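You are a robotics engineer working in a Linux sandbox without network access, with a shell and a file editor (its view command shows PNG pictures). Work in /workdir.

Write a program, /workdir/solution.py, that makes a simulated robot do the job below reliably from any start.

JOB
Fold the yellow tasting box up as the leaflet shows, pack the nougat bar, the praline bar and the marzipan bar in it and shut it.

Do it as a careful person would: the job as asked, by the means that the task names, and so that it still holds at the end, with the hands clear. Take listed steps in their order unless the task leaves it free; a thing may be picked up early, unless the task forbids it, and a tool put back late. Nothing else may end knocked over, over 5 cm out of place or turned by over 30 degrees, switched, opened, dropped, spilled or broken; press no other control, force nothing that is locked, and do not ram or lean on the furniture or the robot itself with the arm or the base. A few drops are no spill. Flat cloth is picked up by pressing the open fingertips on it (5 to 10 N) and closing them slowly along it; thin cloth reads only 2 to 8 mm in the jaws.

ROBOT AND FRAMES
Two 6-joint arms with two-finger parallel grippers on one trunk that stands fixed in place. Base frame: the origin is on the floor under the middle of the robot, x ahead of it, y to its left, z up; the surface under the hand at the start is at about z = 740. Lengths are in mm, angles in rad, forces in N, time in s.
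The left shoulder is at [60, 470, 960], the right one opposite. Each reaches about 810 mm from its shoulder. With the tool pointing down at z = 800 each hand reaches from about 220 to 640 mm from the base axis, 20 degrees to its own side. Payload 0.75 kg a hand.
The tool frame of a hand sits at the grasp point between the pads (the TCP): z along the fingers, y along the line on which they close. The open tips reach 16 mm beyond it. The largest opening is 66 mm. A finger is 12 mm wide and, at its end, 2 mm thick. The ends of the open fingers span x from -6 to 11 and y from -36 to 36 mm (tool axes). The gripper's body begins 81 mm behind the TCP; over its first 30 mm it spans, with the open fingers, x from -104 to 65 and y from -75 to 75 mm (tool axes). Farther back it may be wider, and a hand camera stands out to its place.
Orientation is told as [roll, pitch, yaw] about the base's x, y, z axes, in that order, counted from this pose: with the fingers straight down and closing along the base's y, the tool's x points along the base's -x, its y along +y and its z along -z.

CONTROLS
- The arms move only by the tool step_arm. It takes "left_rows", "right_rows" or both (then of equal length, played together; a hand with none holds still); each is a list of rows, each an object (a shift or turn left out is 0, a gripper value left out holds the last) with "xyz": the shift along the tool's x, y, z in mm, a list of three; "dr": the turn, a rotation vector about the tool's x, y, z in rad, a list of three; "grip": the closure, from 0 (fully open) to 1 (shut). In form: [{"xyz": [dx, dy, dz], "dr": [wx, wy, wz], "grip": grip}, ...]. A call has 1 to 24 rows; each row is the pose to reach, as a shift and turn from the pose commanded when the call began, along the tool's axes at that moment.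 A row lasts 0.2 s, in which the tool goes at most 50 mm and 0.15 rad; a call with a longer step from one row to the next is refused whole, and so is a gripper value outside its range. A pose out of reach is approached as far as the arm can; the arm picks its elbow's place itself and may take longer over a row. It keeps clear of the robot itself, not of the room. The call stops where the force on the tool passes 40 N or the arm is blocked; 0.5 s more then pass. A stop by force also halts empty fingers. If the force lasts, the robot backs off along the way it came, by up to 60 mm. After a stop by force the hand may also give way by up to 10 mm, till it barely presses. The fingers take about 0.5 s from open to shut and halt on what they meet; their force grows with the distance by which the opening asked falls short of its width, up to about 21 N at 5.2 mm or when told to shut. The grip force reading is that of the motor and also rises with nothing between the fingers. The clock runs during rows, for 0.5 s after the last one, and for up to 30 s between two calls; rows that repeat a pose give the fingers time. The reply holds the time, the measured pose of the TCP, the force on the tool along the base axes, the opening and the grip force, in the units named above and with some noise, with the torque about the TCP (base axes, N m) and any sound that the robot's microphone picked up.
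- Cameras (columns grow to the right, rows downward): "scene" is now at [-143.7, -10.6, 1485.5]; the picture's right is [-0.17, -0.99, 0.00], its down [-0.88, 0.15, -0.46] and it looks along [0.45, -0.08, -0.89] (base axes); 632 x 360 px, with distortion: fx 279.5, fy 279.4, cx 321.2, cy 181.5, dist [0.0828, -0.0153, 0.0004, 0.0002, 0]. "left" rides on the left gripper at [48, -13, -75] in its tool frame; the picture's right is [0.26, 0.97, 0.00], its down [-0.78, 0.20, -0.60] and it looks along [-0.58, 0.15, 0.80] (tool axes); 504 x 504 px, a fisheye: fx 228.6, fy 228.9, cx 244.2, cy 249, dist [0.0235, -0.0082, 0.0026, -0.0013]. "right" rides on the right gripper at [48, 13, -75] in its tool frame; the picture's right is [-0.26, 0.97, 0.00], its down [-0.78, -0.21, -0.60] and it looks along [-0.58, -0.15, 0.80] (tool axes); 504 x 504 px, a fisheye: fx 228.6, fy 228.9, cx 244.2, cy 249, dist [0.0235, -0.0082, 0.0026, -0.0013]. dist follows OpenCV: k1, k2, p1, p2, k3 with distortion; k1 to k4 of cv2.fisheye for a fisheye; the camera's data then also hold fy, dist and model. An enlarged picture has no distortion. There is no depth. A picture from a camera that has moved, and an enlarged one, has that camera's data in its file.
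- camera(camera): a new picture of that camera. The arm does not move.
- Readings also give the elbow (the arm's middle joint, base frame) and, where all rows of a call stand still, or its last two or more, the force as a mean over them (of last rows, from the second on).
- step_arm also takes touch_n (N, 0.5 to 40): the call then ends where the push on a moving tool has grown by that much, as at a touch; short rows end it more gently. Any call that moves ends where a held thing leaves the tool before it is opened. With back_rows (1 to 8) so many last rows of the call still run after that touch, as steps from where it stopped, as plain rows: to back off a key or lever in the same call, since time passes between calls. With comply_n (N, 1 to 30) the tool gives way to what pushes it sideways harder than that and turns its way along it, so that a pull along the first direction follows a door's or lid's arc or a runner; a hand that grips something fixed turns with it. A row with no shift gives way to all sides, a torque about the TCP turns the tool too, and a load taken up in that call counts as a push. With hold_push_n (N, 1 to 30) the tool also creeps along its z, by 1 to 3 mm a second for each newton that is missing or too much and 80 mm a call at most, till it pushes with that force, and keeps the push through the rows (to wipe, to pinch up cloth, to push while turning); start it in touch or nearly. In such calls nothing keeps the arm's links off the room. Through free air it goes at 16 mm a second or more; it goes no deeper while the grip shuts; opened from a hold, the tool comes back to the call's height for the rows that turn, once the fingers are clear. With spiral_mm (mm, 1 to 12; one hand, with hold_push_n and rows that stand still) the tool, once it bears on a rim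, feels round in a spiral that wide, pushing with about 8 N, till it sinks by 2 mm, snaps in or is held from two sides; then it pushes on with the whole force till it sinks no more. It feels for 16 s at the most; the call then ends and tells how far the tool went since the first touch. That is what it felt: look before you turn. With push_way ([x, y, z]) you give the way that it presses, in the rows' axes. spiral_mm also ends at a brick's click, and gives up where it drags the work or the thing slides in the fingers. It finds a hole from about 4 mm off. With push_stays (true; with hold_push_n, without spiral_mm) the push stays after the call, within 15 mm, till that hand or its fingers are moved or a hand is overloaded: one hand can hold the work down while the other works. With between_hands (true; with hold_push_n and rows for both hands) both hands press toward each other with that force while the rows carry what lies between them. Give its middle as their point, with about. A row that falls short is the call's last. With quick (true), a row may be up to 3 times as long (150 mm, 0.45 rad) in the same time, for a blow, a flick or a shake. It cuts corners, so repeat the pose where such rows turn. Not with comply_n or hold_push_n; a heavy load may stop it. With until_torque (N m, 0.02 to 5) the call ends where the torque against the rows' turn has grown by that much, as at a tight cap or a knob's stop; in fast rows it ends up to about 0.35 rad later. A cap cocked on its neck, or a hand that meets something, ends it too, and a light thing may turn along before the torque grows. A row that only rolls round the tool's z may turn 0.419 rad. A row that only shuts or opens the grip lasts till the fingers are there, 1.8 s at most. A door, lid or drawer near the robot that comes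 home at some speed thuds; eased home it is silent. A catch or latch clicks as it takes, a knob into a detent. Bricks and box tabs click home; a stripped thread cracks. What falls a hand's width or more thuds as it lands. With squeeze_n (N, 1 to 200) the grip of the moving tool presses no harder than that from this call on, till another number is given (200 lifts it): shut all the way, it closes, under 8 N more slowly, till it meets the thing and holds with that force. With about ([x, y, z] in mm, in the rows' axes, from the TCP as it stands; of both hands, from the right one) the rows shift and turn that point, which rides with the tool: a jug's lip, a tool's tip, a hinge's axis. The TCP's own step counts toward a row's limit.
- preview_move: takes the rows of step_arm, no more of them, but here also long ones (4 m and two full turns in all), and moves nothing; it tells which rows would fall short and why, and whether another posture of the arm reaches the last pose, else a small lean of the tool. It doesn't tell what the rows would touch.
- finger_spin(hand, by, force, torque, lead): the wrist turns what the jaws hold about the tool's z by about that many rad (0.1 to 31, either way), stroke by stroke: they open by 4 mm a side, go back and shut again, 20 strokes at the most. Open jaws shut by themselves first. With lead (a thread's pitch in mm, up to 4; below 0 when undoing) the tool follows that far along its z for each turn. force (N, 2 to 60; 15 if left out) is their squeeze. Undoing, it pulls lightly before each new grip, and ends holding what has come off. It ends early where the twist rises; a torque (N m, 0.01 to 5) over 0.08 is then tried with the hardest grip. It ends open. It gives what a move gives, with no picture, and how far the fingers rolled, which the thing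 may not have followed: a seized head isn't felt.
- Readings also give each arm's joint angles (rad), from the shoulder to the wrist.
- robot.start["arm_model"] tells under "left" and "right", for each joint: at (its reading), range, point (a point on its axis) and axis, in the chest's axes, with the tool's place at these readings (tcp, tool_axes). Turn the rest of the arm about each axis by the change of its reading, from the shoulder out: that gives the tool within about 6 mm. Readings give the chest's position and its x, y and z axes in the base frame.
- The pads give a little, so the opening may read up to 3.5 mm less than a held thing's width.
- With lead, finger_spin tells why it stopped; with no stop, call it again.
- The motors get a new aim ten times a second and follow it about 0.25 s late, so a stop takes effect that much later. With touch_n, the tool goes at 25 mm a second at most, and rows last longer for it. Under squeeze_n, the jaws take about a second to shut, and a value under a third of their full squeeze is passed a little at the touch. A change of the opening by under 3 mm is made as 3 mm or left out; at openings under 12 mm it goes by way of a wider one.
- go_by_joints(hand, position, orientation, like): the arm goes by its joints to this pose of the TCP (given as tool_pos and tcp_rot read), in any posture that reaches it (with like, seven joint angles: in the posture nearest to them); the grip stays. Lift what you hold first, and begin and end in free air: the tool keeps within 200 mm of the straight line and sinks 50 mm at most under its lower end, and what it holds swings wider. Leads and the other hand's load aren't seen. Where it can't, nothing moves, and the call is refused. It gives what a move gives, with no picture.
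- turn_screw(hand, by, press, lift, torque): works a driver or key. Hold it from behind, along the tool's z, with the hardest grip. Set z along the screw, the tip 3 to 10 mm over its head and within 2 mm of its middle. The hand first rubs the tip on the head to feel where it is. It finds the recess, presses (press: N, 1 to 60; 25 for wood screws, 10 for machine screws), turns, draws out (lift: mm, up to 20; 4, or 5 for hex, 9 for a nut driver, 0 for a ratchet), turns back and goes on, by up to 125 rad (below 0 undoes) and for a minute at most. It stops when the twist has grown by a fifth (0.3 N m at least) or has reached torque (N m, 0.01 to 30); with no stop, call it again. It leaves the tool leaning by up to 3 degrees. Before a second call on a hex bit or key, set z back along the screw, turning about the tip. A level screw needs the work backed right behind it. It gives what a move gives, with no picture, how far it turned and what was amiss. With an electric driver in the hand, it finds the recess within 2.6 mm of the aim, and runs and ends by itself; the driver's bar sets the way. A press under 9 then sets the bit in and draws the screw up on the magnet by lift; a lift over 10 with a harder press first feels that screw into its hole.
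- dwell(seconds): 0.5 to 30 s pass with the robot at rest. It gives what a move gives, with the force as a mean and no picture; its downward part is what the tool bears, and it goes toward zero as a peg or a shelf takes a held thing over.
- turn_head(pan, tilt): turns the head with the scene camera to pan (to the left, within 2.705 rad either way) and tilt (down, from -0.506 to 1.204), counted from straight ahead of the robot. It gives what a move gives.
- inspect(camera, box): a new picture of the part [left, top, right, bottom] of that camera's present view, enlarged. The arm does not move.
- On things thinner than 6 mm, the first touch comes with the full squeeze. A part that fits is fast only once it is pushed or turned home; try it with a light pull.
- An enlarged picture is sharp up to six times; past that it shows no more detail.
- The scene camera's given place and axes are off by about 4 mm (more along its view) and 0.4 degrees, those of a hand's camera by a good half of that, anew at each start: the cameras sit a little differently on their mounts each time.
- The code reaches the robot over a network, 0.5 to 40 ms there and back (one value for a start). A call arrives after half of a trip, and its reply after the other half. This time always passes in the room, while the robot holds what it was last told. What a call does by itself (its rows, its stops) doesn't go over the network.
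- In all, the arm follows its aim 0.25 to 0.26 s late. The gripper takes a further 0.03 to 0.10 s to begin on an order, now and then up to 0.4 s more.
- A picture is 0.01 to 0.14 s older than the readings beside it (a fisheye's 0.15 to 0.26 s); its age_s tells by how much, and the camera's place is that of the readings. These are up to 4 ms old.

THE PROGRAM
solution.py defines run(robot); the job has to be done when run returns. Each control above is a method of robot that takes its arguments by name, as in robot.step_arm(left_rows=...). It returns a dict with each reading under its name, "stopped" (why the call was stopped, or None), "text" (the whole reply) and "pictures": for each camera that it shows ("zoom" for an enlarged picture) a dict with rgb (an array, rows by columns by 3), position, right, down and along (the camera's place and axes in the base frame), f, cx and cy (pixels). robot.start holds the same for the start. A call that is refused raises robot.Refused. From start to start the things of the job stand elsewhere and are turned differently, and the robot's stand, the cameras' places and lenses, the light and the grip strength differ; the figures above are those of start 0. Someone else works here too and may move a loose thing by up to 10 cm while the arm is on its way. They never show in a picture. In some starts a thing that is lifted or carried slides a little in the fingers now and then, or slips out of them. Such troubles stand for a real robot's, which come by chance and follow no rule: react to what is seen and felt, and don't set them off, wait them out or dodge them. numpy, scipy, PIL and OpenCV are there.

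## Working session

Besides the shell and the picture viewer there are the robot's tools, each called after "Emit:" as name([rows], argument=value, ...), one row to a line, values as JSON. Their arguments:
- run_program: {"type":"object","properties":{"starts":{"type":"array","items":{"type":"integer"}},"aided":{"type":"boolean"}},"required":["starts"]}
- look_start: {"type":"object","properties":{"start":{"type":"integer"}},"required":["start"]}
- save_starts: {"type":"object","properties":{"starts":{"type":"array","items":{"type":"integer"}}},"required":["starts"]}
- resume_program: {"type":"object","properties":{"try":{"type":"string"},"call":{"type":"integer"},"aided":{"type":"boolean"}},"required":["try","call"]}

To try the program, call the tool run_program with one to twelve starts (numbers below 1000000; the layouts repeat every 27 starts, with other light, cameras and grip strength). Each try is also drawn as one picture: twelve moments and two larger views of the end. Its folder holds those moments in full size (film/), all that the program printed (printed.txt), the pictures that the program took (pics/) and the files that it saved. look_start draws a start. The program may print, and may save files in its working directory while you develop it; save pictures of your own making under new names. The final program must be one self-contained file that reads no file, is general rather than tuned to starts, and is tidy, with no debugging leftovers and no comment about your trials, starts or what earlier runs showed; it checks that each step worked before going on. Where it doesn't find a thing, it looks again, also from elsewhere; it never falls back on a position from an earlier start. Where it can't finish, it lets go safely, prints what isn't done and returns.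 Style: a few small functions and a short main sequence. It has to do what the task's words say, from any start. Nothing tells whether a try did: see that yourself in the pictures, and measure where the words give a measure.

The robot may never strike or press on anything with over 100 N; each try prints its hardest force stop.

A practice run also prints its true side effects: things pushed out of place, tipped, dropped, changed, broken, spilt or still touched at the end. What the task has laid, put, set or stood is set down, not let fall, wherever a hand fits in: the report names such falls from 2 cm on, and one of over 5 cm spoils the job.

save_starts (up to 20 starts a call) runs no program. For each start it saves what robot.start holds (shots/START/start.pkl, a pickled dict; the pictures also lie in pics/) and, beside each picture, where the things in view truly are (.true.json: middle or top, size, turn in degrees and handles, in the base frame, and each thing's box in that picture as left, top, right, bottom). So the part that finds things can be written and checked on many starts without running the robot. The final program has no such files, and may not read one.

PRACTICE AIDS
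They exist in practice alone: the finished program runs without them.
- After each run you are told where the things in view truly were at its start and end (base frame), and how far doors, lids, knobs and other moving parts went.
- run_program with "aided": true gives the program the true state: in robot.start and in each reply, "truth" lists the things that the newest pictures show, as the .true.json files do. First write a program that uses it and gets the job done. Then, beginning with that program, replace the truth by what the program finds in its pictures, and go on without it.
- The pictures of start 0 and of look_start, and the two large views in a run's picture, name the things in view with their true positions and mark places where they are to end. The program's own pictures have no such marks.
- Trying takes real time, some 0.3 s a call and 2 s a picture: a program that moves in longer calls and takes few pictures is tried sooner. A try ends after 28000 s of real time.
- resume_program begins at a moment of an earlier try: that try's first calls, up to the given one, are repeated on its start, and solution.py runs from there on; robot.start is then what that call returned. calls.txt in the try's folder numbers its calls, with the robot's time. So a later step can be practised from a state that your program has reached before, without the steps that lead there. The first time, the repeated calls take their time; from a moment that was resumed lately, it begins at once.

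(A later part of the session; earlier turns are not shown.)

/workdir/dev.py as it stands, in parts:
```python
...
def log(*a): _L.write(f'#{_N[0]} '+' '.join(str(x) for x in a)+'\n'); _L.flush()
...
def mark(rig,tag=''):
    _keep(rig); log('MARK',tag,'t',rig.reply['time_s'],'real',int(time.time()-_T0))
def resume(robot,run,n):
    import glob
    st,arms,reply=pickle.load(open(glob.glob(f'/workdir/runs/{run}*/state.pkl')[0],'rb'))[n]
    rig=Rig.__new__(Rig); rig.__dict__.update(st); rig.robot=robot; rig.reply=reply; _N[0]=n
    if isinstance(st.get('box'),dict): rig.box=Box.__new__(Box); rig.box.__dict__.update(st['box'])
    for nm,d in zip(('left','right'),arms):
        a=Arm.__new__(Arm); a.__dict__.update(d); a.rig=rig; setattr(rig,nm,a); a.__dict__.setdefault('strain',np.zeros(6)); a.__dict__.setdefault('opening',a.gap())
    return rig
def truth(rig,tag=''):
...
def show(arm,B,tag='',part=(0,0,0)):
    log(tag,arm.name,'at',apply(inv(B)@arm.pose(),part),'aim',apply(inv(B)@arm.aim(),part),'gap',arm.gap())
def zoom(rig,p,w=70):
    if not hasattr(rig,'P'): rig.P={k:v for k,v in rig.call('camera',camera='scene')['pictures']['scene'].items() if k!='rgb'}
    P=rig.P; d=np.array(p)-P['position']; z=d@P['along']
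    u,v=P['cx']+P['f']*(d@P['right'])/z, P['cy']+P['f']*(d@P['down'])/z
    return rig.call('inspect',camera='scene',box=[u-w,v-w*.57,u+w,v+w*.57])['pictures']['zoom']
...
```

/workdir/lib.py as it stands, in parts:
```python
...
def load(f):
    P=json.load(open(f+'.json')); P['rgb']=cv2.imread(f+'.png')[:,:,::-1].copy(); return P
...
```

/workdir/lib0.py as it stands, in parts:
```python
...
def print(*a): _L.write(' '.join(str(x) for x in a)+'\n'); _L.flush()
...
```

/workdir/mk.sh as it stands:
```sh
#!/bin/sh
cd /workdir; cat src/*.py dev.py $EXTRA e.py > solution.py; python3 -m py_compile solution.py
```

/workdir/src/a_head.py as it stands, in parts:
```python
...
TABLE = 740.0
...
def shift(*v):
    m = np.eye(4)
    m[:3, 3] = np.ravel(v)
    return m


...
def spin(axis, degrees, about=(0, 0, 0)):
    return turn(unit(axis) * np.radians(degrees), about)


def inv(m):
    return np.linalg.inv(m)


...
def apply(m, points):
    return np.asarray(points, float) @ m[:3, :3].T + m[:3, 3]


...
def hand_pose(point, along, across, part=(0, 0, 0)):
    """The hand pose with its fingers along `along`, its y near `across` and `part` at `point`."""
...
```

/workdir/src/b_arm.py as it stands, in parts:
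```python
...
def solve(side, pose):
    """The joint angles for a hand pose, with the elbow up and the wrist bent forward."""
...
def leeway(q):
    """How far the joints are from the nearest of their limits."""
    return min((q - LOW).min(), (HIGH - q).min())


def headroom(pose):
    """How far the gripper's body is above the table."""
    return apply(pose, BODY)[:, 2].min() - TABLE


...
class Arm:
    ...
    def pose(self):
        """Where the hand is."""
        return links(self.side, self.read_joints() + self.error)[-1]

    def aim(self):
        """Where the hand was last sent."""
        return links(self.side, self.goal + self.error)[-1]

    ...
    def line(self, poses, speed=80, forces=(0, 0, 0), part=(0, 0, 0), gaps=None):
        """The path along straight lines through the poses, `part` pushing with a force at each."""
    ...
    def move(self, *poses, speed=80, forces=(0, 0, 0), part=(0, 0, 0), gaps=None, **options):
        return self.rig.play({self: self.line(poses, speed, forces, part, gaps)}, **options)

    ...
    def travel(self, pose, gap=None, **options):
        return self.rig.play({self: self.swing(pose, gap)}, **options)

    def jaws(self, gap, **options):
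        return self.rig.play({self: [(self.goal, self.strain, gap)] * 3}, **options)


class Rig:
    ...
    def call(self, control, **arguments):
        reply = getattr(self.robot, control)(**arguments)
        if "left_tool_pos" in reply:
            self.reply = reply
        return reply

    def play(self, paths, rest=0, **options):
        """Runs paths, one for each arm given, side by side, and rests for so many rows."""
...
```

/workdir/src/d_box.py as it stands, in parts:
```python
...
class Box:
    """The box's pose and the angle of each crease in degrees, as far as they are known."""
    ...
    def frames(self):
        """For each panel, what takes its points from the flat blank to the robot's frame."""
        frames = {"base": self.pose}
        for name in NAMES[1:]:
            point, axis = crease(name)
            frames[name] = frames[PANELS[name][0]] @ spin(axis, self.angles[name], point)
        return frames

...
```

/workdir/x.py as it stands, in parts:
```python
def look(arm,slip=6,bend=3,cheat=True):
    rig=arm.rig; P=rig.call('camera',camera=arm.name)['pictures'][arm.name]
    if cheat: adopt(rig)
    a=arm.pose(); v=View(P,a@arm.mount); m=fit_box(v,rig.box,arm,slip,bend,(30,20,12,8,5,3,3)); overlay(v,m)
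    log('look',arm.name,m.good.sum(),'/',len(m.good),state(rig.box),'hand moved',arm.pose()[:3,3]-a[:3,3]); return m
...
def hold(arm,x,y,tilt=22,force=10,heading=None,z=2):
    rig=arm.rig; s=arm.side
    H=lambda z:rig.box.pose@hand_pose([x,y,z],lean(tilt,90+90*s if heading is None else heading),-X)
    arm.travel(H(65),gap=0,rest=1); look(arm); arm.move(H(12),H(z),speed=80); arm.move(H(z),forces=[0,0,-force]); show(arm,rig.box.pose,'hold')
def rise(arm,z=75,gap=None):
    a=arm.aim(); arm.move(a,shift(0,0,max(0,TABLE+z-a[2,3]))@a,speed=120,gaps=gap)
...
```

```bash
cd /workdir && cat dev.py x.py e.py lib.py
```

```text
# ---------------------------------------------------------------- DEV ONLY
import pickle, copy, time, traceback
np.set_printoptions(precision=1,suppress=True,linewidth=200)
_L=open('log.txt','w'); _S={}; _N=[0]; _T0=time.time()
def log(*a): _L.write(f'#{_N[0]} '+' '.join(str(x) for x in a)+'\n'); _L.flush()
_call=Rig.call
def _c(self,control,**k):
    r=_call(self,control,**k); _N[0]+=1
    if 'truth' in r and r.get('pictures'): self.truth=r['truth']
    for l in r['text'].split('\n'):
        if any(w in l for w in('sound','heard','short','click','clear')): log('TXT',l)
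    _keep(self)
    return r
Rig.call=_c
def _keep(rig):
    st={k:v for k,v in rig.__dict__.items() if k not in('robot','left','right','reply','truth','view')}
    if isinstance(st.get('box'),Box): st['box']=dict(st['box'].__dict__)
    _S[_N[0]]=copy.deepcopy((st,[{k:v for k,v in a.__dict__.items() if k!='rig'} for a in(rig.left,rig.right)],{k:v for k,v in rig.reply.items() if k not in('pictures','truth')}))
def mark(rig,tag=''):
    _keep(rig); log('MARK',tag,'t',rig.reply['time_s'],'real',int(time.time()-_T0))
def resume(robot,run,n):
    import glob
    st,arms,reply=pickle.load(open(glob.glob(f'/workdir/runs/{run}*/state.pkl')[0],'rb'))[n]
    rig=Rig.__new__(Rig); rig.__dict__.update(st); rig.robot=robot; rig.reply=reply; _N[0]=n
    if isinstance(st.get('box'),dict): rig.box=Box.__new__(Box); rig.box.__dict__.update(st['box'])
    for nm,d in zip(('left','right'),arms):
        a=Arm.__new__(Arm); a.__dict__.update(d); a.rig=rig; setattr(rig,nm,a); a.__dict__.setdefault('strain',np.zeros(6)); a.__dict__.setdefault('opening',a.gap())
    return rig
def truth(rig,tag=''):
    T=getattr(rig,'truth',None) or rig.robot.start.get('truth')
    if T is None: return
    if isinstance(T,dict): T=T['things']
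    o=[];A={}
    for t in T:
        n=t['name'].replace('yellow tasting box','').strip()
        if n=='': o.append(f"{t['centre'][0]:.0f},{t['centre'][1]:.0f},{t['yaw']:.0f}"+(f" tilt {t['tilt']}" if t['tilt'] else '')); A['box']=t
        elif 'now' in t:
            A[n]=t['now']
            if abs(t['now'])>1.5: o.append(f"{short(n)}={t['now']:.0f}")
    log('  TRUE',tag,' '.join(o)); return A
def show(arm,B,tag='',part=(0,0,0)):
    log(tag,arm.name,'at',apply(inv(B)@arm.pose(),part),'aim',apply(inv(B)@arm.aim(),part),'gap',arm.gap())
def zoom(rig,p,w=70):
    if not hasattr(rig,'P'): rig.P={k:v for k,v in rig.call('camera',camera='scene')['pictures']['scene'].items() if k!='rgb'}
    P=rig.P; d=np.array(p)-P['position']; z=d@P['along']
    u,v=P['cx']+P['f']*(d@P['right'])/z, P['cy']+P['f']*(d@P['down'])/z
    return rig.call('inspect',camera='scene',box=[u-w,v-w*.57,u+w,v+w*.57])['pictures']['zoom']
def run(robot):
    try: experiment(robot)
    except Exception: log('EXC',[(f.name,f.lineno) for f in traceback.extract_tb(__import__('sys').exc_info()[2])][1:],repr(__import__('sys').exc_info()[1])[:300])
    pickle.dump(_S,open('state.pkl','wb'))

def short(n): return {'right side':'RS','left side':'LS','lid':'lid','lid flap':'flap'}.get(n) or ''.join(w[0] for w in n.split()).upper()
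def state(box): return f"{box.pose[0,3]:.0f},{box.pose[1,3]:.0f},{np.degrees(np.arctan2(box.pose[1,0],box.pose[0,0])):.0f} "+' '.join(f'{short(k)}={v:.0f}' for k,v in box.angles.items() if abs(v)>3)
def overlay(view,m):
    im=view.picture['rgb'].copy()
    for p,g in zip(m.pixels,m.good): cv2.circle(im,tuple(int(round(v)) for v in p),1,(0,0,255) if g else (255,0,0),-1)
    cv2.imwrite(f'v{_N[0]:03d}.jpg',im[:,:,::-1])
def adopt(rig):
    A=truth(rig)
    for k,v in A.items():
        if k in rig.box.angles: rig.box.angles[k]=v
def look(arm,slip=6,bend=3,cheat=True):
    rig=arm.rig; P=rig.call('camera',camera=arm.name)['pictures'][arm.name]
    if cheat: adopt(rig)
    a=arm.pose(); v=View(P,a@arm.mount); m=fit_box(v,rig.box,arm,slip,bend,(30,20,12,8,5,3,3)); overlay(v,m)
    log('look',arm.name,m.good.sum(),'/',len(m.good),state(rig.box),'hand moved',arm.pose()[:3,3]-a[:3,3]); return m
def see(rig,tag='',w=60,up=20):
    P=zoom(rig,apply(rig.box.pose,[0,20+up,20]),w); return truth(rig,tag)
def hold(arm,x,y,tilt=22,force=10,heading=None,z=2):
    rig=arm.rig; s=arm.side
    H=lambda z:rig.box.pose@hand_pose([x,y,z],lean(tilt,90+90*s if heading is None else heading),-X)
    arm.travel(H(65),gap=0,rest=1); look(arm); arm.move(H(12),H(z),speed=80); arm.move(H(z),forces=[0,0,-force]); show(arm,rig.box.pose,'hold')
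def rise(arm,z=75,gap=None):
    a=arm.aim(); arm.move(a,shift(0,0,max(0,TABLE+z-a[2,3]))@a,speed=120,gaps=gap)
def fold_side(arm):
    rig=arm.rig; s=arm.side; F=[0,-33.5*s,0]; name=arm.name+' side'
    H=lambda x,z:rig.box.pose@hand_pose([s*x,0,z],lean(50,90+90*s),-X,F)
    arm.travel(H(135,50),gap=66); arm.move(H(130,12),rest=1); look(arm)
    arm.move(H(128,1),H(110,1),forces=[0,0,-1],part=F,speed=50); show(arm,rig.box.pose,'under',F)
    an=np.radians([20,45,70,95,120,140]); R=rig.box.pose[:3,:3]
    arm.move(*[H(81.5+27*np.cos(a)+1.5*np.sin(a),1.5+27*np.sin(a)-1.5*np.cos(a)) for a in an],forces=[R@[-s*np.sin(a),0,np.cos(a)]*f for a,f in zip(an,(1,1.5,2,2,2.5,3))],part=F,rest=10)
    rig.call('dwell',seconds=15); show(arm,rig.box.pose,'over',F); see(rig,'over')
    arm.move(H(72,32),H(92,45),H(110,60)); see(rig,'free'); rig.box.angles[name]=82

def best(arm,options):
    return max(options,key=lambda poses:min(leeway(solve(arm.side,p)) for p in poses))
def fold_ear(arm,end,top=162,r=33,deep=99):
    rig=arm.rig; s=arm.side; side=arm.name+' side'; name=f"{arm.name} {'front' if end<0 else 'back'} ear"; point,axis=crease(name); a0=rig.box.angles[name]
    def H(a,flip,x=deep): return rig.box.frames()[side]@spin(axis,a,point)@hand_pose([s*x,end*(59+r-.21*(x-deep)),1.5],[-s,.21*end,0],flip*Z)
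    flip=max((1,-1),key=lambda f:min(leeway(solve(s,H(a,f)))-9*(abs(solve(s,H(a,f))[5]-solve(s,H(a+20,f))[5])>1) for a in range(0,150,20)))
    arm.travel(H(a0,flip,140),gap=30,rest=1); look(arm); a0=rig.box.angles[name]
    arm.move(H(a0,flip)); arm.jaws(0); show(arm,rig.box.frames()[name],'gripped'); rig.box.angles[side]=84
    arm.move(*[H(a,flip) for a in np.linspace(a0,top,9)[1:]],speed=100,rest=10)
    arm.move(*[H(a,flip) for a in np.linspace(top,88,5)[1:]],speed=100); arm.jaws(20); arm.move(H(88,flip,150)); rig.box.angles[name]=85; rig.box.angles[side]=82

def pry_front(arm,top=50,N=3):
    rig=arm.rig; F=[0,33.5*arm.side,0]; R=rig.box.pose[:3,:3]
    H=lambda y,z:rig.box.pose@hand_pose([10,y,z],lean(20,90),-Y*arm.side,F)
    arm.travel(H(-150,60),gap=66); arm.move(H(-150,15),rest=1); look(arm)
    arm.move(H(-146,1)); arm.move(H(-145,0),H(-139.5,0),H(-139.5,0),forces=[[0,0,-1.5],[0,0,-1.5],R@[0,N,-1]],part=F,speed=40); show(arm,rig.box.pose,'on edge',F)
    for a0,a1 in ((0,top/2),):
        an=np.radians(np.linspace(a0,a1,4)[1:])
        arm.move(*[H(-61.5-77*np.cos(a),1+77*np.sin(a)) for a in an],forces=[R@[0,N*np.cos(a)+.7*np.sin(a),-N*np.sin(a)+.7*np.cos(a)] for a in an],part=F,speed=60); show(arm,rig.box.pose,'lifted',F); see(rig)
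    arm.move(H(-150,50),H(-165,30)); see(rig,'free')

def drag(arm,dx,dy):
    arm.move(shift(dx,dy,0)@arm.aim(),forces=[3*np.sign(dx),0,-12],speed=40); arm.move(arm.aim(),forces=[0,0,-18]); arm.rig.box.pose=shift(dx,dy,0)@arm.rig.box.pose
def preview(arm,poses,gap=None):
    ms=[shift(TIP)@inv(arm.command)@m@shift(-TIP) for m in poses]
    r=arm.rig.call('preview_move',**{arm.name+'_rows':[dict(xyz=m[:3,3].tolist(),dr=rotvec(m).tolist()) for m in ms]})
    return r['text']
def raise_front(arm,tilt=33,x=15):
    rig=arm.rig; F=[0,33.5*arm.side,0]; R=rig.box.pose[:3,:3]
    H=lambda y,z:rig.box.pose@hand_pose([x,y,z],lean(tilt,90),-Y*arm.side,F)
    arm.travel(H(-148,40),gap=66); arm.move(H(-146,12),rest=1); look(arm)
    arm.move(H(-140,2),H(-125,1),H(-102,1),forces=[[0,0,0],[0,0,-1],R@[0,1.5,-1]],part=F,speed=50); show(arm,rig.box.pose,'under',F); see(rig)
    for an,rs,fs in (((10,20,35),(37,33,29),(2,2,2)),((55,75,97),(27,27,27),(2,2,2.5))):
        an=np.radians(an)
        arm.move(*[H(-61.5-r*np.cos(a)-1.5*np.sin(a),1.5+r*np.sin(a)-1.5*np.cos(a)) for a,r in zip(an,rs)],forces=[R@[0,np.sin(a)+.5*np.cos(a),np.cos(a)]*f for a,f in zip(an,fs)],part=F,speed=50,rest=3); show(arm,rig.box.pose,'up',F); see(rig)
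    arm.move(H(-80,25),H(-125,20)); see(rig,'free')
def jaw_pose(rig,x,a,b,side):
    a,b=np.array(a,float),np.array(b,float); d=a-b; c=(a+b)/2
    return rig.box.pose@hand_pose([x,*c],lean(np.degrees(np.arctan2(d[1],d[0])),90),-Y*side),np.linalg.norm(d)
def roll_front(arm,x=35):
    rig=arm.rig; R=rig.box.pose[:3,:3]
    J=lambda a,b:jaw_pose(rig,x,a,b,arm.side)
    H=lambda y,z:rig.box.pose@hand_pose([x,y,z],lean(30,90),-Y*arm.side)
    rise(arm,85); arm.travel(H(-118,90),gap=0); arm.move(H(-118,56),rest=1); look(arm)
    for steps in ([((-75,58),(-100,31),(0,.5,0)),((-41,58),(-65,30),(0,1.5,0))],[((-33,45),(-65,27),(0,1,-1)),((-34,31),(-65,24),(0,.5,-2))],[((-42,20),(-64,20),(0,0,-2))]):
        P=[J(a,b) for a,b,f in steps]
        arm.move(*[p for p,g in P],gaps=[g for p,g in P],forces=[R@f for a,b,f in steps],speed=50); show(arm,rig.box.pose,'roll'); see(rig)
    p,g=J((-53.5,18),(-63,18)); arm.move(p,p,gaps=[10,0],rest=3); show(arm,rig.box.pose,'pinch'); see(rig)
    arm.jaws(30); see(rig,'open'); rise(arm,90); arm.nudge(0,-90,0); see(rig,'free')
TRIM=np.array([0.06,0.025,0.02,0.1,0.04,0.05])
def track(arm,poses,gaps,speed=50,each=None):
    trim=np.zeros(6)
    for i,(p,g) in enumerate(zip(poses,gaps)):
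        arm.strain=arm.strain-trim; path=arm.line([p],speed,gaps=g); arm.strain=arm.strain+trim
        arm.rig.play({arm:[(q,s+trim,o) for q,s,o in path]})
        if each: each(i)
        new=np.clip(trim+0.7*(arm.goal-arm.read_joints()),-TRIM,TRIM); arm.strain=arm.strain-trim+new; trim=new
def roll_front(arm,x=35):
    rig=arm.rig; R=rig.box.pose[:3,:3]
    H=lambda y,z,g:rig.box.pose@hand_pose([x,y,z],-Z,-Y*arm.side,[0,-g/2*arm.side,0])
    rise(arm,90); arm.travel(H(-125,95,36),gap=36); arm.move(H(-125,52,36),rest=1); look(arm)
    W=[(-105,57,36),(-90,66,36),(-72,70,36),(-56,69,36),(-47,63,36),(-41,55,36),(-37.5,46,36),(-37,37,35),(-38,30,32),(-40,24,28),(-44,19,22),(-49,17,15),(-53,17,10),(-58,17,0)]
    def each(i):
        show(arm,rig.box.pose,'A',[0,-arm.gap()/2*arm.side,0])
        if i>1: see(rig)
    track(arm,[H(*w) for w in W],[w[2] for w in W],each=each)
    arm.move(arm.aim(),gaps=30,rest=2); see(rig,'open'); rise(arm,90); arm.nudge(0,-90,0); see(rig,'free')
def fold_wing(arm,y=165,r=22,top=160,wait=8):
    rig=arm.rig; s=arm.side; F=[0,-33.5*s,0]; name=arm.name+' lid wing'; R=rig.box.pose[:3,:3]
    H=lambda x,z:rig.box.pose@hand_pose([s*x,y,z],lean(50,90+90*s),-X,F)
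    an=np.radians([20,45,70,95,120,140,top])
    arm.move(*[H(76+r*np.cos(a)+1.5*np.sin(a),1.5+r*np.sin(a)-1.5*np.cos(a)) for a in an],forces=[R@[-s*np.sin(a),0,np.cos(a)]*f for a,f in zip(an,(1,1.5,2,2,2.5,3,3))],part=F)
    rig.call('dwell',seconds=wait); show(arm,rig.box.pose,'over',F); see(rig,'over',up=60)
    arm.move(H(66,28),H(85,42),H(110,60)); see(rig,'free',up=60); rig.box.angles[name]=88
def under(arm,y,x):
    rig=arm.rig; s=arm.side; F=[0,-33.5*s,0]
    H=lambda x,z:rig.box.pose@hand_pose([s*x,y,z],lean(50,90+90*s),-X,F)
    arm.travel(H(140,50),gap=66); arm.move(H(135,12),rest=1); look(arm)
    arm.move(H(128,1),H(x,1),forces=[0,0,-1],part=F,speed=50); show(arm,rig.box.pose,'under',F)
    return H
def back_off(arm,d=70,gap=None): arm.move(arm.aim(),shift(0,0,10)@arm.aim()@shift(0,0,-d),speed=120,gaps=gap)
def experiment(robot):
    rig=resume(robot,'038',249); L,R=rig.left,rig.right; B=rig.box.pose
    H=lambda z,x=-60:B@hand_pose([x,-55,z],lean(64,0),-X)
    L.move(H(42),H(60,-65),H(75,-150)); rig.box.angles.update({'front wall':90,'wall top':88,'inner wall':92,'left side':89,'right side':89,'left front ear':90,'right front ear':90})
    G=R.pose(); R.move(G,shift(-55,0,1)@G,speed=50); rig.box.pose=shift(-60,0,0)@B; L.nudge(0,30,20,rest=1); look(L,15); mark(rig,'moved')
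    B=rig.box.pose; G=R.aim(); T=B@spin(X,7,np.array([0,-63,0]))@inv(B)
    s=-1; F=[0,33.5,0]; H=lambda x,y,z:rig.box.pose@hand_pose([s*x,y,z],lean(50,90+90*s),-X,F)
    L.travel(H(140,165,50),gap=66); L.move(H(135,165,12),rest=1); look(L)
    R.move(T@G); see(rig,'tilted',up=60)
    L.move(H(128,165,1),H(92,165,1),forces=[0,0,-1],part=F,speed=50); R.move(G,forces=[0,0,-4]); see(rig,'down',up=60)
    P=lambda a:H(88,61.5+103*np.cos(np.radians(a)),1+103*np.sin(np.radians(a)))
    L.move(*[P(a) for a in (10,20,30,40)],rest=10); see(rig,'lifted',up=60); L.move(*[P(a) for a in (30,20,10)],H(98,165,1)); see(rig,'let down',up=60); mark(rig)
    rig.play({R:[(R.goal,R.strain,30)]*3},squeeze_n=200); rise(R,90); R.nudge(0,-80,0); see(rig,'released',up=60)
    hold(R,45,155,35,18); see(rig,'held',up=60); mark(rig); fold_wing(L); mark(rig)
import glob,json,pickle,sys,copy,time
for _f in sorted(glob.glob('/workdir/src/*.py')): exec(compile(open(_f).read(),_f,'exec'))
np.set_printoptions(precision=1,suppress=True,linewidth=200)
def load(f):
    P=json.load(open(f+'.json')); P['rgb']=cv2.imread(f+'.png')[:,:,::-1].copy(); return P
def draw(view,m,s=1):
    im=cv2.resize(view.picture['rgb'],None,fx=s,fy=s)
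    for p,g in zip(m.pixels,m.good): cv2.circle(im,tuple(int(round(v)) for v in (p+.5)*s-.5),1,(0,0,255) if g else (255,0,0),-1)
    return im
def save(ims,cols=2,name='m.png'):
    h=max(i.shape[0] for i in ims); w=max(i.shape[1] for i in ims)
    ims=[np.pad(i,((0,h-i.shape[0]),(0,w-i.shape[1]),(0,0))) for i in ims]; ims+=[ims[0]*0]*(-len(ims)%cols)
    cv2.imwrite(name,np.vstack([np.hstack(ims[i:i+cols]) for i in range(0,len(ims),cols)])[:,:,::-1])
def ang(box): return {k:round(v,1) for k,v in box.angles.items() if abs(v)>1.5}
def where(m): return np.array([m[0,3],m[1,3],np.degrees(np.arctan2(m[1,0],m[0,0]))])
class FakeRig:
    def __init__(s,run,n):
        st,arms,s.reply=pickle.load(open(glob.glob(f'/workdir/runs/{run}*/state.pkl')[0],'rb'))[n]
        s.__dict__.update(st)
        if isinstance(st.get('box'),dict): s.box=Box.__new__(Box); s.box.__dict__.update(st['box'])
        for nm,d in zip(('left','right'),arms):
            a=Arm.__new__(Arm); a.__dict__.update(d); a.rig=s; setattr(s,nm,a)
```

```bash
cd /workdir && cat runs/039_start9/log.txt | cut -c1-220; ls runs/039_start9/pics | head -50; cat mont.py; ls shots/9 shots/9/pics
```

```text
#253   TRUE  367,22,-90 tilt 2 RFE=90 FW=89 IW=93 WT=87 RS=89 LS=89 RBE=88 LBE=86
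#253 look left 164 / 378 364,21,-90 FW=91 WT=87 IW=93 RS=88 RFE=90 RBE=87 LS=90 LFE=90 LBE=86 hand moved [ 0.3 -0.9 -3.2]
#253 MARK moved t 486.8 real 37
#256   TRUE  367,22,-90 tilt 2 RFE=90 FW=89 IW=93 WT=87 RS=89 RBE=88 LBE=86
#256 look left 161 / 211 366,22,-91 FW=89 WT=87 IW=93 RS=89 RFE=90 RBE=86 LS=89 LFE=90 LBE=86 hand moved [-2.  -2.6 -2.2]
#258   TRUE tilted 365,22,-90 tilt 5 RFE=90 FW=89 IW=93 WT=87 RS=89 LFE=90 RBE=88 LBE=86
#261   TRUE down 367,21,-90 tilt 1 RFE=90 IW=93 FW=89 WT=87 RS=89 LBE=86 RBE=88 BW=2
#263   TRUE lifted 365,20,-89 tilt 19 RFE=90 IW=93 FW=90 WT=87 RS=89 LBE=86 LFE=90 RBE=88 BW=4
#265   TRUE let down 367,20,-90 tilt 17 RFE=90 IW=93 FW=89 WT=87 RS=89 LFE=90 LBE=86 RBE=88
#265 MARK  t 499.6 real 65
#269   TRUE released 366,19,-91 tilt 1 LBE=86 RFE=89 RS=89 WT=86 IW=93 FW=89 RBE=88
#271   TRUE  366,19,-91 tilt 1 LBE=86 RBE=88 LS=89 RS=89 IW=93 WT=86
#271 look right 130 / 208 364,20,-91 FW=89 WT=86 IW=93 RS=88 RFE=90 RBE=87 LS=88 LFE=90 LBE=86 hand moved [-2.  -1.  -5.1]
#273 hold right at [ 56.5 156.9  -0.2] aim [ 45. 155.   2.] gap 0.0
#274   TRUE held 362,9,-91 RBE=88 LBE=86 RS=89 LS=89 IW=93 WT=86
#274 MARK  t 511.3 real 83
#276 over left at [-51.2 159.2   3.3] aim [-55.8 165.   10.4] gap 65.9
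#277   TRUE over 362,8,-91 RBE=88 LBE=86 RS=89 LS=89 IW=93 WT=86
#279   TRUE free 362,8,-91 RBE=88 LBE=86 RS=89 LS=89 RFE=89 IW=93
#279 MARK  t 523.4 real 102
294_zoom.json
294_zoom.png
298_left.json
298_left.png
301_left.json
301_left.png
303_zoom.json
303_zoom.png
307_zoom.json
307_zoom.png
309_zoom.json
309_zoom.png
311_zoom.json
311_zoom.png
315_zoom.json
315_zoom.png
317_right.json
317_right.png
320_zoom.json
320_zoom.png
324_zoom.json
324_zoom.png
326_zoom.json
326_zoom.png
import sys,glob
from PIL import Image, ImageDraw
def mont(fs,out='m.png',cols=3,scale=1.0):
    ims=[Image.open(f).convert('RGB') for f in fs]
    ims=[i.resize((int(i.width*scale),int(i.height*scale)),Image.LANCZOS) for i in ims]
    rows=[ims[i:i+cols] for i in range(0,len(ims),cols)]
    W=Image.new('RGB',(max(sum(i.width for i in r) for r in rows),sum(max(i.height for i in r) for r in rows)))
    y=0;k=0
    for r in rows:
        x=0
        for i in r:
            W.paste(i,(x,y)); ImageDraw.Draw(W).text((x+3,y+3),fs[k].split('/')[-1][:-4],fill=(0,255,255)); x+=i.width;k+=1
        y+=max(i.height for i in r)
    W.save(out)
if __name__=='__main__':
    mont(sys.argv[3:],cols=int(sys.argv[1]),scale=float(sys.argv[2]))
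shots/9:
pics
start.pkl

shots/9/pics:
000_left.json
000_left.png
000_left.true.json
000_right.json
000_right.png
000_right.true.json
000_scene.json
000_scene.png
000_scene.true.json
```

View /workdir/start0/pics/000_scene.png

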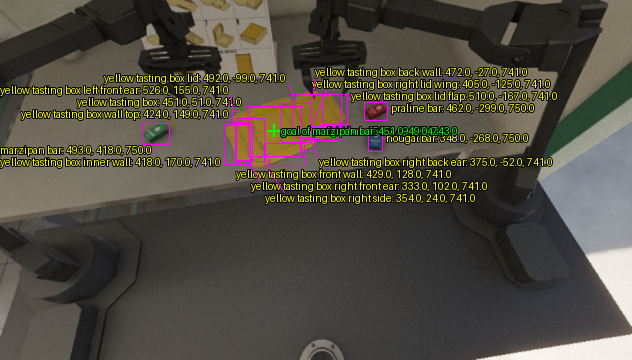

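```bash
cd /workdir && python3 mont.py 3 0.75 runs/039_start9/pics/{294,303,307,309,311,315,320,324,326}_zoom.png; python3 -c "
import json;T=json.load(open('shots/9/pics/000_scene.true.json'));T=T['things'] if isinstance(T,dict) else T
for t in T: print(json.dumps(t)[:420])"
```

```text
{"name": "yellow tasting box", "centre": [389.0, -120.0, 741.0], "size": [163.0, 123.0, 3.0], "yaw": -88.0, "tilt": 0, "foot_top_z": [740.0, 743.0], "box": [314, 170, 369, 205]}
{"name": "nougat bar", "centre": [434.0, -333.0, 750.0], "size": [36.0, 64.0, 20.0], "yaw": 38.0, "tilt": 0, "foot_top_z": [740.0, 760.0], "box": [390, 161, 411, 180]}
{"name": "yellow tasting box inside", "top": [391.0, -120.0, 743.0], "size": [136.0, 86.0], "yaw": -88.0}
{"name": "praline bar", "centre": [618.0, -309.0, 750.0], "size": [36.0, 64.0, 20.0], "yaw": 114.0, "tilt": 0, "foot_top_z": [740.0, 760.0], "box": [374, 124, 391, 141]}
{"name": "marzipan bar", "centre": [544.0, 343.0, 750.0], "size": [36.0, 64.0, 20.0], "yaw": -80.0, "tilt": 0, "foot_top_z": [740.0, 760.0], "box": [198, 149, 211, 168]}
{"name": "yellow tasting box left front ear", "centre": [305.0, -23.0, 741.0], "handles": [[288.0, -31.0, 741.0]], "moves": "turns", "axis": [-0.04, 1.0, 0.0], "pivot": [328.0, -21.0, 741.0], "now": 0.0, "shut_open": [90.0, 0.0], "box": [308, 204, 319, 218]}
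{"name": "yellow tasting box right side", "centre": [393.0, -220.0, 741.0], "moves": "turns", "axis": [-1.0, -0.04, 0.0], "pivot": [392.0, -201.0, 741.0], "now": 0.0, "shut_open": [90.0, 0.0], "box": [361, 170, 380, 199]}
{"name": "yellow tasting box left side", "centre": [386.0, -20.0, 741.0], "moves": "turns", "axis": [1.0, 0.04, 0.0], "pivot": [386.0, -38.0, 741.0], "now": 0.0, "shut_open": [90.0, 0.0], "box": [304, 175, 318, 205]}
{"name": "yellow tasting box right back ear", "centre": [472.0, -217.0, 741.0], "handles": [[487.0, -212.0, 741.0]], "moves": "turns", "axis": [0.04, -1.0, 0.0], "pivot": [451.0, -218.0, 741.0], "now": 0.0, "shut_open": [90.0, 0.0], "box": [359, 160, 371, 170]}
{"name": "yellow tasting box right front ear", "centre": [312.0, -222.0, 741.0], "handles": [[295.0, -219.0, 741.0]], "moves": "turns", "axis": [-0.04, 1.0, 0.0], "pivot": [335.0, -222.0, 741.0], "now": 0.0, "shut_open": [90.0, 0.0], "box": [370, 197, 382, 212]}
{"name": "yellow tasting box wall top", "centre": [287.0, -123.0, 741.0], "moves": "turns", "axis": [-0.04, 1.0, 0.0], "pivot": [291.0, -123.0, 741.0], "now": -0.0, "shut_open": [90.0, 0.0], "box": [320, 209, 371, 216]}
{"name": "yellow tasting box front wall", "centre": [309.0, -123.0, 741.0], "moves": "turns", "axis": [-0.04, 1.0, 0.0], "pivot": [328.0, -122.0, 741.0], "now": -0.0, "shut_open": [90.0, 0.0], "box": [318, 199, 372, 216]}
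{"name": "yellow tasting box inner wall", "centre": [266.0, -124.0, 741.0], "handles": [[256.0, -124.0, 741.0]], "moves": "turns", "axis": [-0.04, 1.0, 0.0], "pivot": [284.0, -123.0, 741.0], "now": -0.0, "shut_open": [90.0, 0.0], "box": [321, 211, 373, 228]}
{"name": "yellow tasting box right lid wing", "centre": [550.0, -205.0, 741.0], "handles": [[558.0, -212.0, 741.0]], "moves": "turns", "axis": [-1.0, -0.04, 0.0], "pivot": [547.0, -191.0, 741.0], "now": 0.0, "shut_open": [90.0, 0.0], "box": [352, 140, 363, 160]}
{"name": "yellow tasting box left back ear", "centre": [465.0, -17.0, 741.0], "handles": [[481.0, -24.0, 741.0]], "moves": "turns", "axis": [0.04, -1.0, 0.0], "pivot": [444.0, -17.0, 741.0], "now": 0.0, "shut_open": [90.0, 0.0], "box": [304, 165, 313, 176]}
{"name": "yellow tasting box back wall", "centre": [470.0, -117.0, 741.0], "moves": "turns", "axis": [0.04, -1.0, 0.0], "pivot": [451.0, -118.0, 741.0], "now": -0.0, "shut_open": [90.0, 0.0], "box": [313, 162, 361, 174]}
```

View /workdir/m.png

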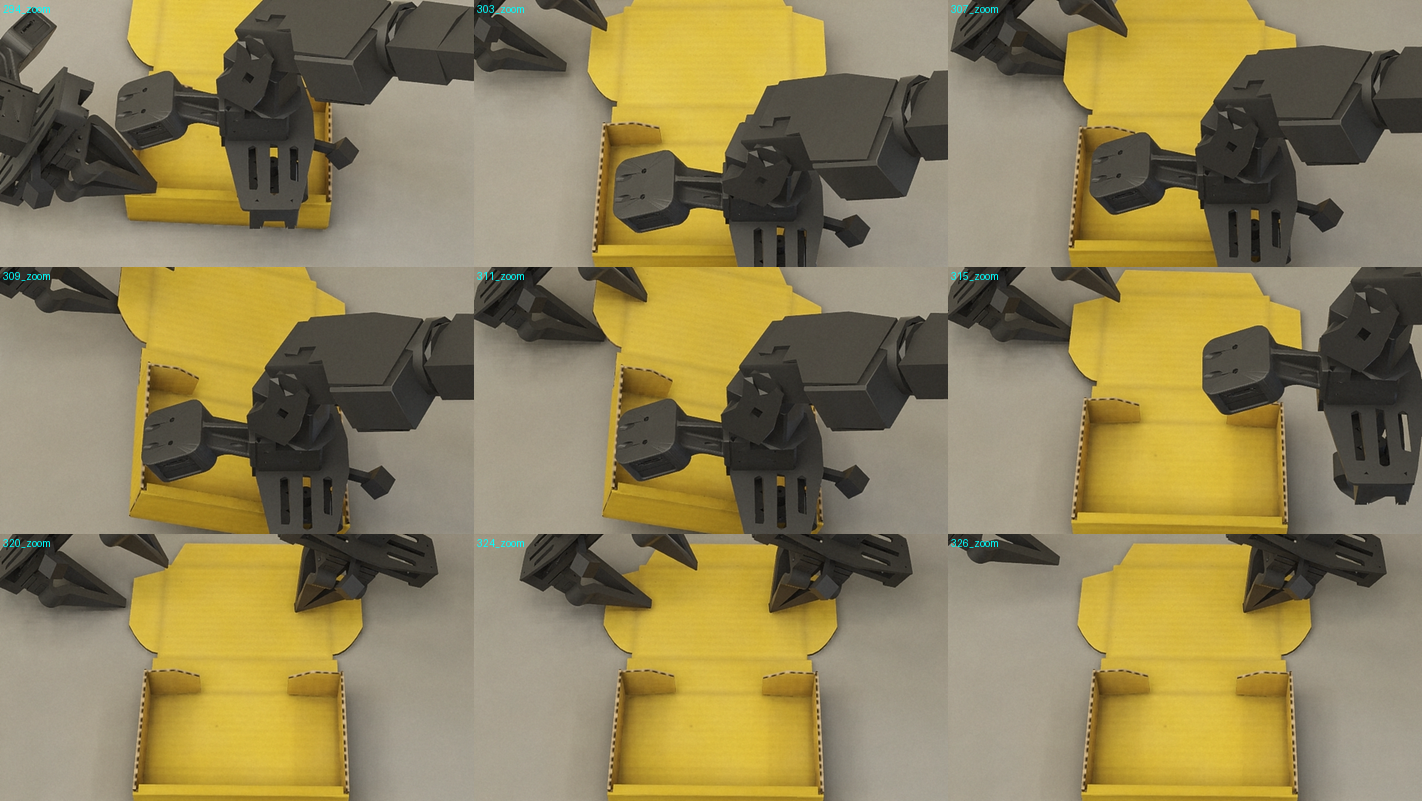

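```bash
cd /workdir
cat > t.py <<'E'
from lib import *
np.set_printoptions(precision=2,suppress=True,linewidth=200)
for bx in (365,385):
  B=shift(bx,0,TABLE)@spin(Z,-90); box=Box(B)
  def at(name,H,**a):
    box.angles.update({k.replace('_',' '):v for k,v in a.items()}); return box.frames()[name]@H
  for s in(-1,):
   for flip in (1,-1):
    print('bx',bx,'flip',flip)
    H=hand_pose([s*50,230,1.5],[-s,0,0],flip*Z)
    for bw,l,f in((38,0,0),(90,35,0),(52,8,0),(52,8,130)):
        P=at('lid flap',H,back_wall=bw,lid=l,lid_flap=f); q=solve(s,P); print(' flap',bw,l,f,q,round(leeway(q),2),round(headroom(P)))
    n='left lid wing'
    H=hand_pose([s*92,165,1.5],[-s,0,0],flip*Z)
    for a in(0,40,80,115):
        P=at(n,H,back_wall=52,lid=8,left_lid_wing=a); q=solve(s,P); print(' wing',a,q,round(leeway(q),2),round(headroom(P)))
E
python3 t.py
```

```text
bx 365 flip 1
 flap 38 0 0 [0.39 1.16 1.07 1.82 1.26 1.79] 0.01 20
 flap 90 35 0 [ 0.61  0.67  2.04  2.14  1.33 -0.25] 0.5 44
 flap 52 8 0 [0.42 0.95 1.38 1.87 1.27 1.3 ] 0.22 39
 flap 52 8 130 [ 0.44  0.94  1.48  1.91  1.28 -1.07] 0.23 48
 wing 0 [0.37 0.99 1.56 1.88 1.37 1.08] 0.18 -17
 wing 40 [0.64 0.63 2.03 2.73 0.79 0.61] 0.22 22
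 wing 80 [ 1.01  0.63  1.81 -1.79  0.7  -0.71] 0.54 49
 wing 115 [ 1.12  0.99  1.08 -1.13  1.38 -1.34] 0.18 41
bx 365 flip -1
 flap 38 0 0 [ 0.39  1.16  1.03  1.81  1.26 -1.33] 0.01 34
 flap 90 35 0 [0.62 0.65 2.06 2.14 1.33 2.89] 0.06 87
 flap 52 8 0 [ 0.42  0.94  1.36  1.86  1.26 -1.83] 0.23 90
 flap 52 8 130 [0.45 0.93 1.51 1.92 1.28 2.05] 0.24 48
 wing 0 [ 0.37  0.98  1.55  1.88  1.36 -2.04] 0.19 33
 wing 40 [ 0.63  0.62  2.02  2.72  0.78 -2.52] 0.23 69
 wing 80 [ 1.    0.62  1.8  -1.78  0.69  2.4 ] 0.55 87
 wing 115 [ 1.11  0.98  1.07 -1.13  1.39  1.78] 0.19 82
bx 385 flip 1
 flap 38 0 0 [0.38 1.23 0.91 1.78 1.25 1.88] -0.06 20
 flap 90 35 0 [ 0.58  0.7   1.97  2.1   1.32 -0.21] 0.47 44
 flap 52 8 0 [0.41 1.   1.26 1.84 1.26 1.36] 0.17 39
 flap 52 8 130 [ 0.43  0.98  1.37  1.88  1.27 -1.  ] 0.19 48
 wing 0 [0.35 1.03 1.46 1.86 1.36 1.15] 0.14 -17
 wing 40 [0.61 0.66 1.96 2.67 0.76 0.65] 0.28 22
 wing 80 [ 0.97  0.65  1.76 -1.8   0.67 -0.75] 0.52 49
 wing 115 [ 1.09  1.03  1.01 -1.14  1.37 -1.39] 0.14 41
bx 385 flip -1
 flap 38 0 0 [ 0.37  1.24  0.87  1.77  1.25 -1.23] -0.07 34
 flap 90 35 0 [0.58 0.68 1.99 2.1  1.32 2.93] 0.02 87
 flap 52 8 0 [ 0.41  0.99  1.25  1.83  1.26 -1.76] 0.18 90
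 flap 52 8 130 [0.43 0.97 1.41 1.89 1.28 2.12] 0.2 48
 wing 0 [ 0.35  1.02  1.45  1.85  1.36 -1.98] 0.15 33
 wing 40 [ 0.6   0.65  1.95  2.66  0.75 -2.47] 0.29 69
 wing 80 [ 0.96  0.64  1.75 -1.78  0.66  2.37] 0.53 87
 wing 115 [ 1.08  1.02  1.   -1.14  1.38  1.74] 0.15 82
```

```bash
cd /workdir && cat > t.py <<'E'
from lib import *
np.set_printoptions(precision=2,suppress=True,linewidth=200)
for bx in (360,):
  B=shift(bx,0,TABLE)@spin(Z,-90); box=Box(B)
  def at(name,H,**a):
    box.angles.update({k.replace('_',' '):v for k,v in a.items()}); return box.frames()[name]@H
  for s in(-1,):
   for flip in (1,-1):
    print('bx',bx,'flip',flip)
    H=hand_pose([s*50,230,1.5],[-s,-.15,0],flip*Z)
    box.pose=B@spin(X,30,np.array([0,-63,0])); P=at('lid flap',H,back_wall=0,lid=0,lid_flap=0); q=solve(s,P); print(' tipped',q,round(leeway(q),2),round(headroom(P))); box.pose=B
    for bw,l,f in((50,0,0),(90,35,0),(52,8,0),(52,8,130)):
        P=at('lid flap',H,back_wall=bw,lid=l,lid_flap=f); q=solve(s,P); print(' flap',bw,l,f,q,round(leeway(q),2),round(headroom(P)))
    n='left lid wing'
    H=hand_pose([s*94,178,1.5],[-s,-1,0],flip*Z)
    for a in(0,20,40,60,80,115):
        P=at(n,H,back_wall=52,lid=8,left_lid_wing=a); q=solve(s,P); print(' wing',a,q,round(leeway(q),2),round(headroom(P)))
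    P=at('lid',hand_pose([s*60,165,10],[-s,-.3,0],flip*Z)); q=solve(s,P); print(' squeeze',q,round(leeway(q),2),round(headroom(P)))
E
python3 t.py
```

```text
bx 360 flip 1
 tipped [0.38 1.08 1.   1.63 1.31 2.12] 0.09 80
 flap 50 0 0 [0.4  1.01 1.18 1.66 1.26 1.66] 0.16 44
 flap 90 35 0 [ 0.65  0.57  2.13  2.22  1.16 -0.26] 0.6 57
 flap 52 8 0 [0.42 0.91 1.33 1.69 1.22 1.43] 0.26 53
 flap 52 8 130 [ 0.48  0.88  1.63  2.12  1.24 -1.22] 0.29 46
 wing 0 [0.42 0.91 1.09 0.95 1.34 1.88] 0.26 81
 wing 20 [0.48 0.72 1.36 0.87 1.03 2.14] 0.45 109
 wing 40 [0.58 0.6  1.48 0.65 0.79 2.6 ] 0.35 136
 wing 60 [ 0.69  0.57  1.46  0.24  0.74 -3.02] -0.07 157
 wing 80 [ 0.8   0.64  1.31 -0.12  0.93 -2.42] 0.53 171
 wing 115 [ 0.91  1.07  0.52 -0.35  1.67 -1.9 ] 0.1 162
 squeeze [0.43 0.91 1.45 1.59 1.19 1.35] 0.26 15
bx 360 flip -1
 tipped [ 0.38  1.1   0.95  1.62  1.31 -1.  ] 0.07 80
 flap 50 0 0 [ 0.4   1.02  1.15  1.65  1.26 -1.46] 0.15 77
 flap 90 35 0 [0.66 0.55 2.14 2.22 1.16 2.88] 0.07 98
 flap 52 8 0 [ 0.42  0.91  1.32  1.68  1.22 -1.69] 0.26 101
 flap 52 8 130 [0.49 0.88 1.66 2.13 1.25 1.9 ] 0.29 46
 wing 0 [ 0.42  0.92  1.06  0.94  1.35 -1.24] 0.25 105
 wing 20 [ 0.48  0.73  1.33  0.86  1.04 -0.98] 0.44 123
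 wing 40 [ 0.58  0.62  1.45  0.64  0.81 -0.52] 0.55 144
 wing 60 [0.69 0.59 1.43 0.23 0.76 0.13] 0.58 165
 wing 80 [ 0.79  0.66  1.27 -0.11  0.95  0.71] 0.51 178
 wing 115 [ 0.9   1.09  0.46 -0.35  1.69  1.23] 0.08 170
 squeeze [ 0.43  0.91  1.44  1.58  1.19 -1.77] 0.26 61
```

```bash
cd /workdir && cat >> x.py <<'E'
def follow(arm,name,grip,angles,speed=100,rest=0):
    box=arm.rig.box; old={k:box.angles[k] for k in angles}; poses=[]
    n=int(max(abs(angles[k]-old[k]) for k in angles)/15)+1
    for t in np.arange(1,n+1)/n:
        box.angles.update({k:old[k]+t*(angles[k]-old[k]) for k in angles}); poses.append(box.frames()[name]@grip)
    arm.move(*poses,speed=speed,rest=rest)
def seel(rig,tag=''):
    zoom(rig,apply(rig.box.pose,[0,90,80]),75); return truth(rig,tag)
def squeeze_flap(arm):
    rig=arm.rig; s=arm.side; Lf=rig.box.frames()['lid']
    def H(a,roll,r=20,x=50,wide=0):
        a,p=np.radians([a,roll]); u=np.array([0,np.sin(p),np.cos(p)]); v=np.array([0,-np.cos(p),np.sin(p)])
        Bc=np.array([s*x,211.6+r*np.cos(a)+1.5*np.sin(a),1.5+r*np.sin(a)-1.5*np.cos(a)])-9.3*v; g=(Bc[2]+14*np.sin(p))/np.cos(p)
        return Lf@hand_pose(Bc-u*g/2,-s*X,s*u),g+wide
    p,g=H(65,30,x=130,wide=20); arm.move(p,gaps=g,rest=1); look(arm,3,6); Lf=rig.box.frames()['lid']; a0=rig.box.angles['lid flap']
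    for steps in ([H(a0-12,30,wide=16)],[H(a0,30),H(110,30)],[H(140,20,22)],[H(165,10,25)]):
        arm.move(*[p for p,g in steps],gaps=[g for p,g in steps],speed=60,rest=2); show(arm,Lf,'sq'); seel(rig)
    rig.call('dwell',seconds=5); p,g=H(100,15,wide=16); arm.move(p,gaps=g); arm.move(H(100,15,x=140,wide=16)[0]); seel(rig,'free')
E
cat > e.py <<'E'
def experiment(robot):
    rig=resume(robot,'039',253); L,R=rig.left,rig.right; box=rig.box; B=box.pose
    G=R.aim(); T=B@spin(X,30,np.array([0,-63,0]))@inv(B)
    R.move(*[B@spin(X,a,np.array([0,-63,0]))@inv(B)@G for a in (10,20,30)],speed=60); box.pose=T@B; seel(rig,'tipped')
    grip=hand_pose([-50,229,1.5],[1,-.15,0],-Z)
    L.travel(box.frames()['lid flap']@grip@shift(0,0,-75),gap=50,rest=1); look(L,8,6)
    L.move(box.frames()['lid flap']@grip); L.jaws(0); show(L,box.frames()['lid flap'],'pinch'); seel(rig,'pinched'); mark(rig)
    pl,pr=[],[]
    box.angles['lid']=0
    for t in (.33,.66,1):
        box.pose=B@spin(X,30*(1-t),np.array([0,-63,0])); box.angles['back wall']=50*t; pl.append(box.frames()['lid flap']@grip); pr.append(box.pose@inv(B)@G)
    rig.play({L:L.line(pl,60),R:R.line(pr,60)}); seel(rig,'flat?')
    rig.play({R:[(R.goal,R.strain,30)]*3},squeeze_n=200); rise(R,80); seel(rig,'released')
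    hold(R,35,0,35,18); seel(rig,'held'); mark(rig)
    follow(L,'lid flap',grip,{'back wall':90,'lid':30},rest=10); seel(rig,'BW up')
    follow(L,'lid flap',grip,{'back wall':52,'lid':8}); seel(rig,'back')
    follow(L,'lid flap',grip,{'lid flap':130},rest=10); seel(rig,'twisted')
    follow(L,'lid flap',grip,{'lid flap':70}); L.jaws(25); L.move(L.aim()@shift(0,0,-80)); seel(rig,'free'); mark(rig)
E
EXTRA="x.py" ./mk.sh
```

```text
(no output)
```

Emit:
resume_program(try="039_start9", call=253, aided=true)

```text
start 9: the program ran to its end; ended at 489 s after 1 calls; force stops 0; side effects: tasting front is still touched; tasting inner is still touched; picture: runs/040_start9/film.png
truly, at the start (base frame, mm): yellow tasting box middle [389.0, -120.0, 741.0], turned -88.0 degrees; nougat bar middle [434.0, -333.0, 750.0], turned 38.0 degrees; yellow tasting box inside top [391.0, -120.0, 743.0], turned -88.0 degrees; praline bar middle [618.0, -309.0, 750.0], turned 114.0 degrees; marzipan bar middle [544.0, 343.0, 750.0], turned -80.0 degrees; yellow tasting box left front ear middle [305.0, -23.0, 741.0], turned to 0.0 degrees (shut 90.0, open 0.0); yellow tasting box right side middle [393.0, -220.0, 741.0], turned to 0.0 degrees (shut 90.0, open 0.0); yellow tasting box left side middle [386.0, -20.0, 741.0], turned to 0.0 degrees (shut 90.0, open 0.0); yellow tasting box right back ear middle [472.0, -217.0, 741.0], turned to 0.0 degrees (shut 90.0, open 0.0); yellow tasting box right front ear middle [312.0, -222.0, 741.0], turned to 0.0 degrees (shut 90.0, open 0.0); yellow tasting box wall top middle [287.0, -123.0, 741.0], turned to -0.0 degrees (shut 90.0, open 0.0); yellow tasting box front wall middle [309.0, -123.0, 741.0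], turned to -0.0 degrees (shut 90.0, open 0.0); yellow tasting box inner wall middle [266.0, -124.0, 741.0], turned to -0.0 degrees (shut 90.0, open 0.0); yellow tasting box right lid wing middle [550.0, -205.0, 741.0], turned to 0.0 degrees (shut 90.0, open 0.0); yellow tasting box left back ear middle [465.0, -17.0, 741.0], turned to 0.0 degrees (shut 90.0, open 0.0); yellow tasting box back wall middle [470.0, -117.0, 741.0], turned to -0.0 degrees (shut 90.0, open 0.0)
truly, at the end (base frame, mm): yellow tasting box middle [354.0, 25.0, 785.0], turned -90.0 degrees; nougat bar middle [434.0, -333.0, 750.0], turned 38.0 degrees; yellow tasting box inside top [354.0, 25.0, 787.0], turned -90.0 degrees; praline bar middle [618.0, -309.0, 750.0], turned 114.0 degrees; marzipan bar middle [544.0, 343.0, 750.0], turned -80.0 degrees; yellow tasting box right front ear middle [293.0, -34.0, 775.0], turned to 89.5 degrees (shut 90.0, open 0.0); yellow tasting box front wall middle [290.0, 25.0, 773.0], turned to 89.3 degrees (shut 90.0, open 0.0); yellow tasting box inner wall middle [296.0, 25.0, 777.0], turned to 93.3 degrees (shut 90.0, open 0.0); yellow tasting box wall top middle [285.0, 25.0, 791.0], turned to 87.4 degrees (shut 90.0, open 0.0); yellow tasting box right side middle [345.0, -57.0, 802.0], turned to 88.7 degrees (shut 90.0, open 0.0); yellow tasting box left side middle [345.0, 106.0, 801.0], turned to 88.7 degrees (shut 90.0, open 0.0); yellow tasting box left back ear middle [398.0, 85.0, 829.0], turned to 86.4 degrees (shut 90.0, open 0.0); yellow tasting box right back ear middle [397.0, -36.0, 829.0], turned to 87.7 degrees (shut 90.0, open 0.0); yellow tasting box left lid wing middle [494.0, 114.0, 857.0], turned to 1.3 degrees (shut 90.0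, open 0.0); yellow tasting box back wall middle [425.0, 24.0, 822.0], turned to -0.2 degrees (shut 90.0, open 0.0); yellow tasting box lid middle [492.0, 24.0, 856.0], turned to 0.2 degrees (shut 90.0, open 0.0)
truly, parts that move: yellow tasting box left front ear turns from 90 (shut) to 0 (open) degrees: 0 at the start, 0 to 0 on the way, 0 at the end; yellow tasting box right side turns from 90 (shut) to 0 (open) degrees: 0 at the start, 0 to 88.7 on the way, 88.7 at the end; yellow tasting box left side turns from 90 (shut) to 0 (open) degrees: 0 at the start, 0 to 88.7 on the way, 88.7 at the end; yellow tasting box right back ear turns from 90 (shut) to 0 (open) degrees: 0 at the start, 0 to 87.8 on the way, 87.7 at the end; yellow tasting box right front ear turns from 90 (shut) to 0 (open) degrees: 0 at the start, 0 to 89.5 on the way, 89.5 at the end; yellow tasting box wall top turns from 90 (shut) to 0 (open) degrees: -0 at the start, -0 to 87.4 on the way, 87.4 at the end; yellow tasting box front wall turns from 90 (shut) to 0 (open) degrees: -0 at the start, -0 to 90 on the way, 89.3 at the end; yellow tasting box inner wall turns from 90 (shut) to 0 (open) degrees: -0 at the start, -0 to 93.4 on the way, 93.3 at the end
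```

```bash
cd /workdir && cat > last.sh <<'E'
#!/bin/sh
cd /workdir; r=$(ls -d runs/* | tail -1); sed -E 's/ (RFE|LFE|LBE|RBE|LS|RS|FW|WT|IW)=(8[5-9]|9[0-3])//g' $r/log.txt | cut -c1-230; echo $r; ls $r/pics $r | grep -E 'zoom.png|^v.*jpg' | sed 's/_zoom.png//' | tr '\n' ' '
E
./last.sh
```

```text
#254 TXT right hand out of reach, approached as far as the arm can: row 6 (row 6: the arm would meet the robot's body; short by 6.0 mm and 0.017 rad)
#254 EXC [('experiment', 703), ('move', 226), ('play', 266)] Trouble('a move fell short: out of reach')
runs/040_start9
```

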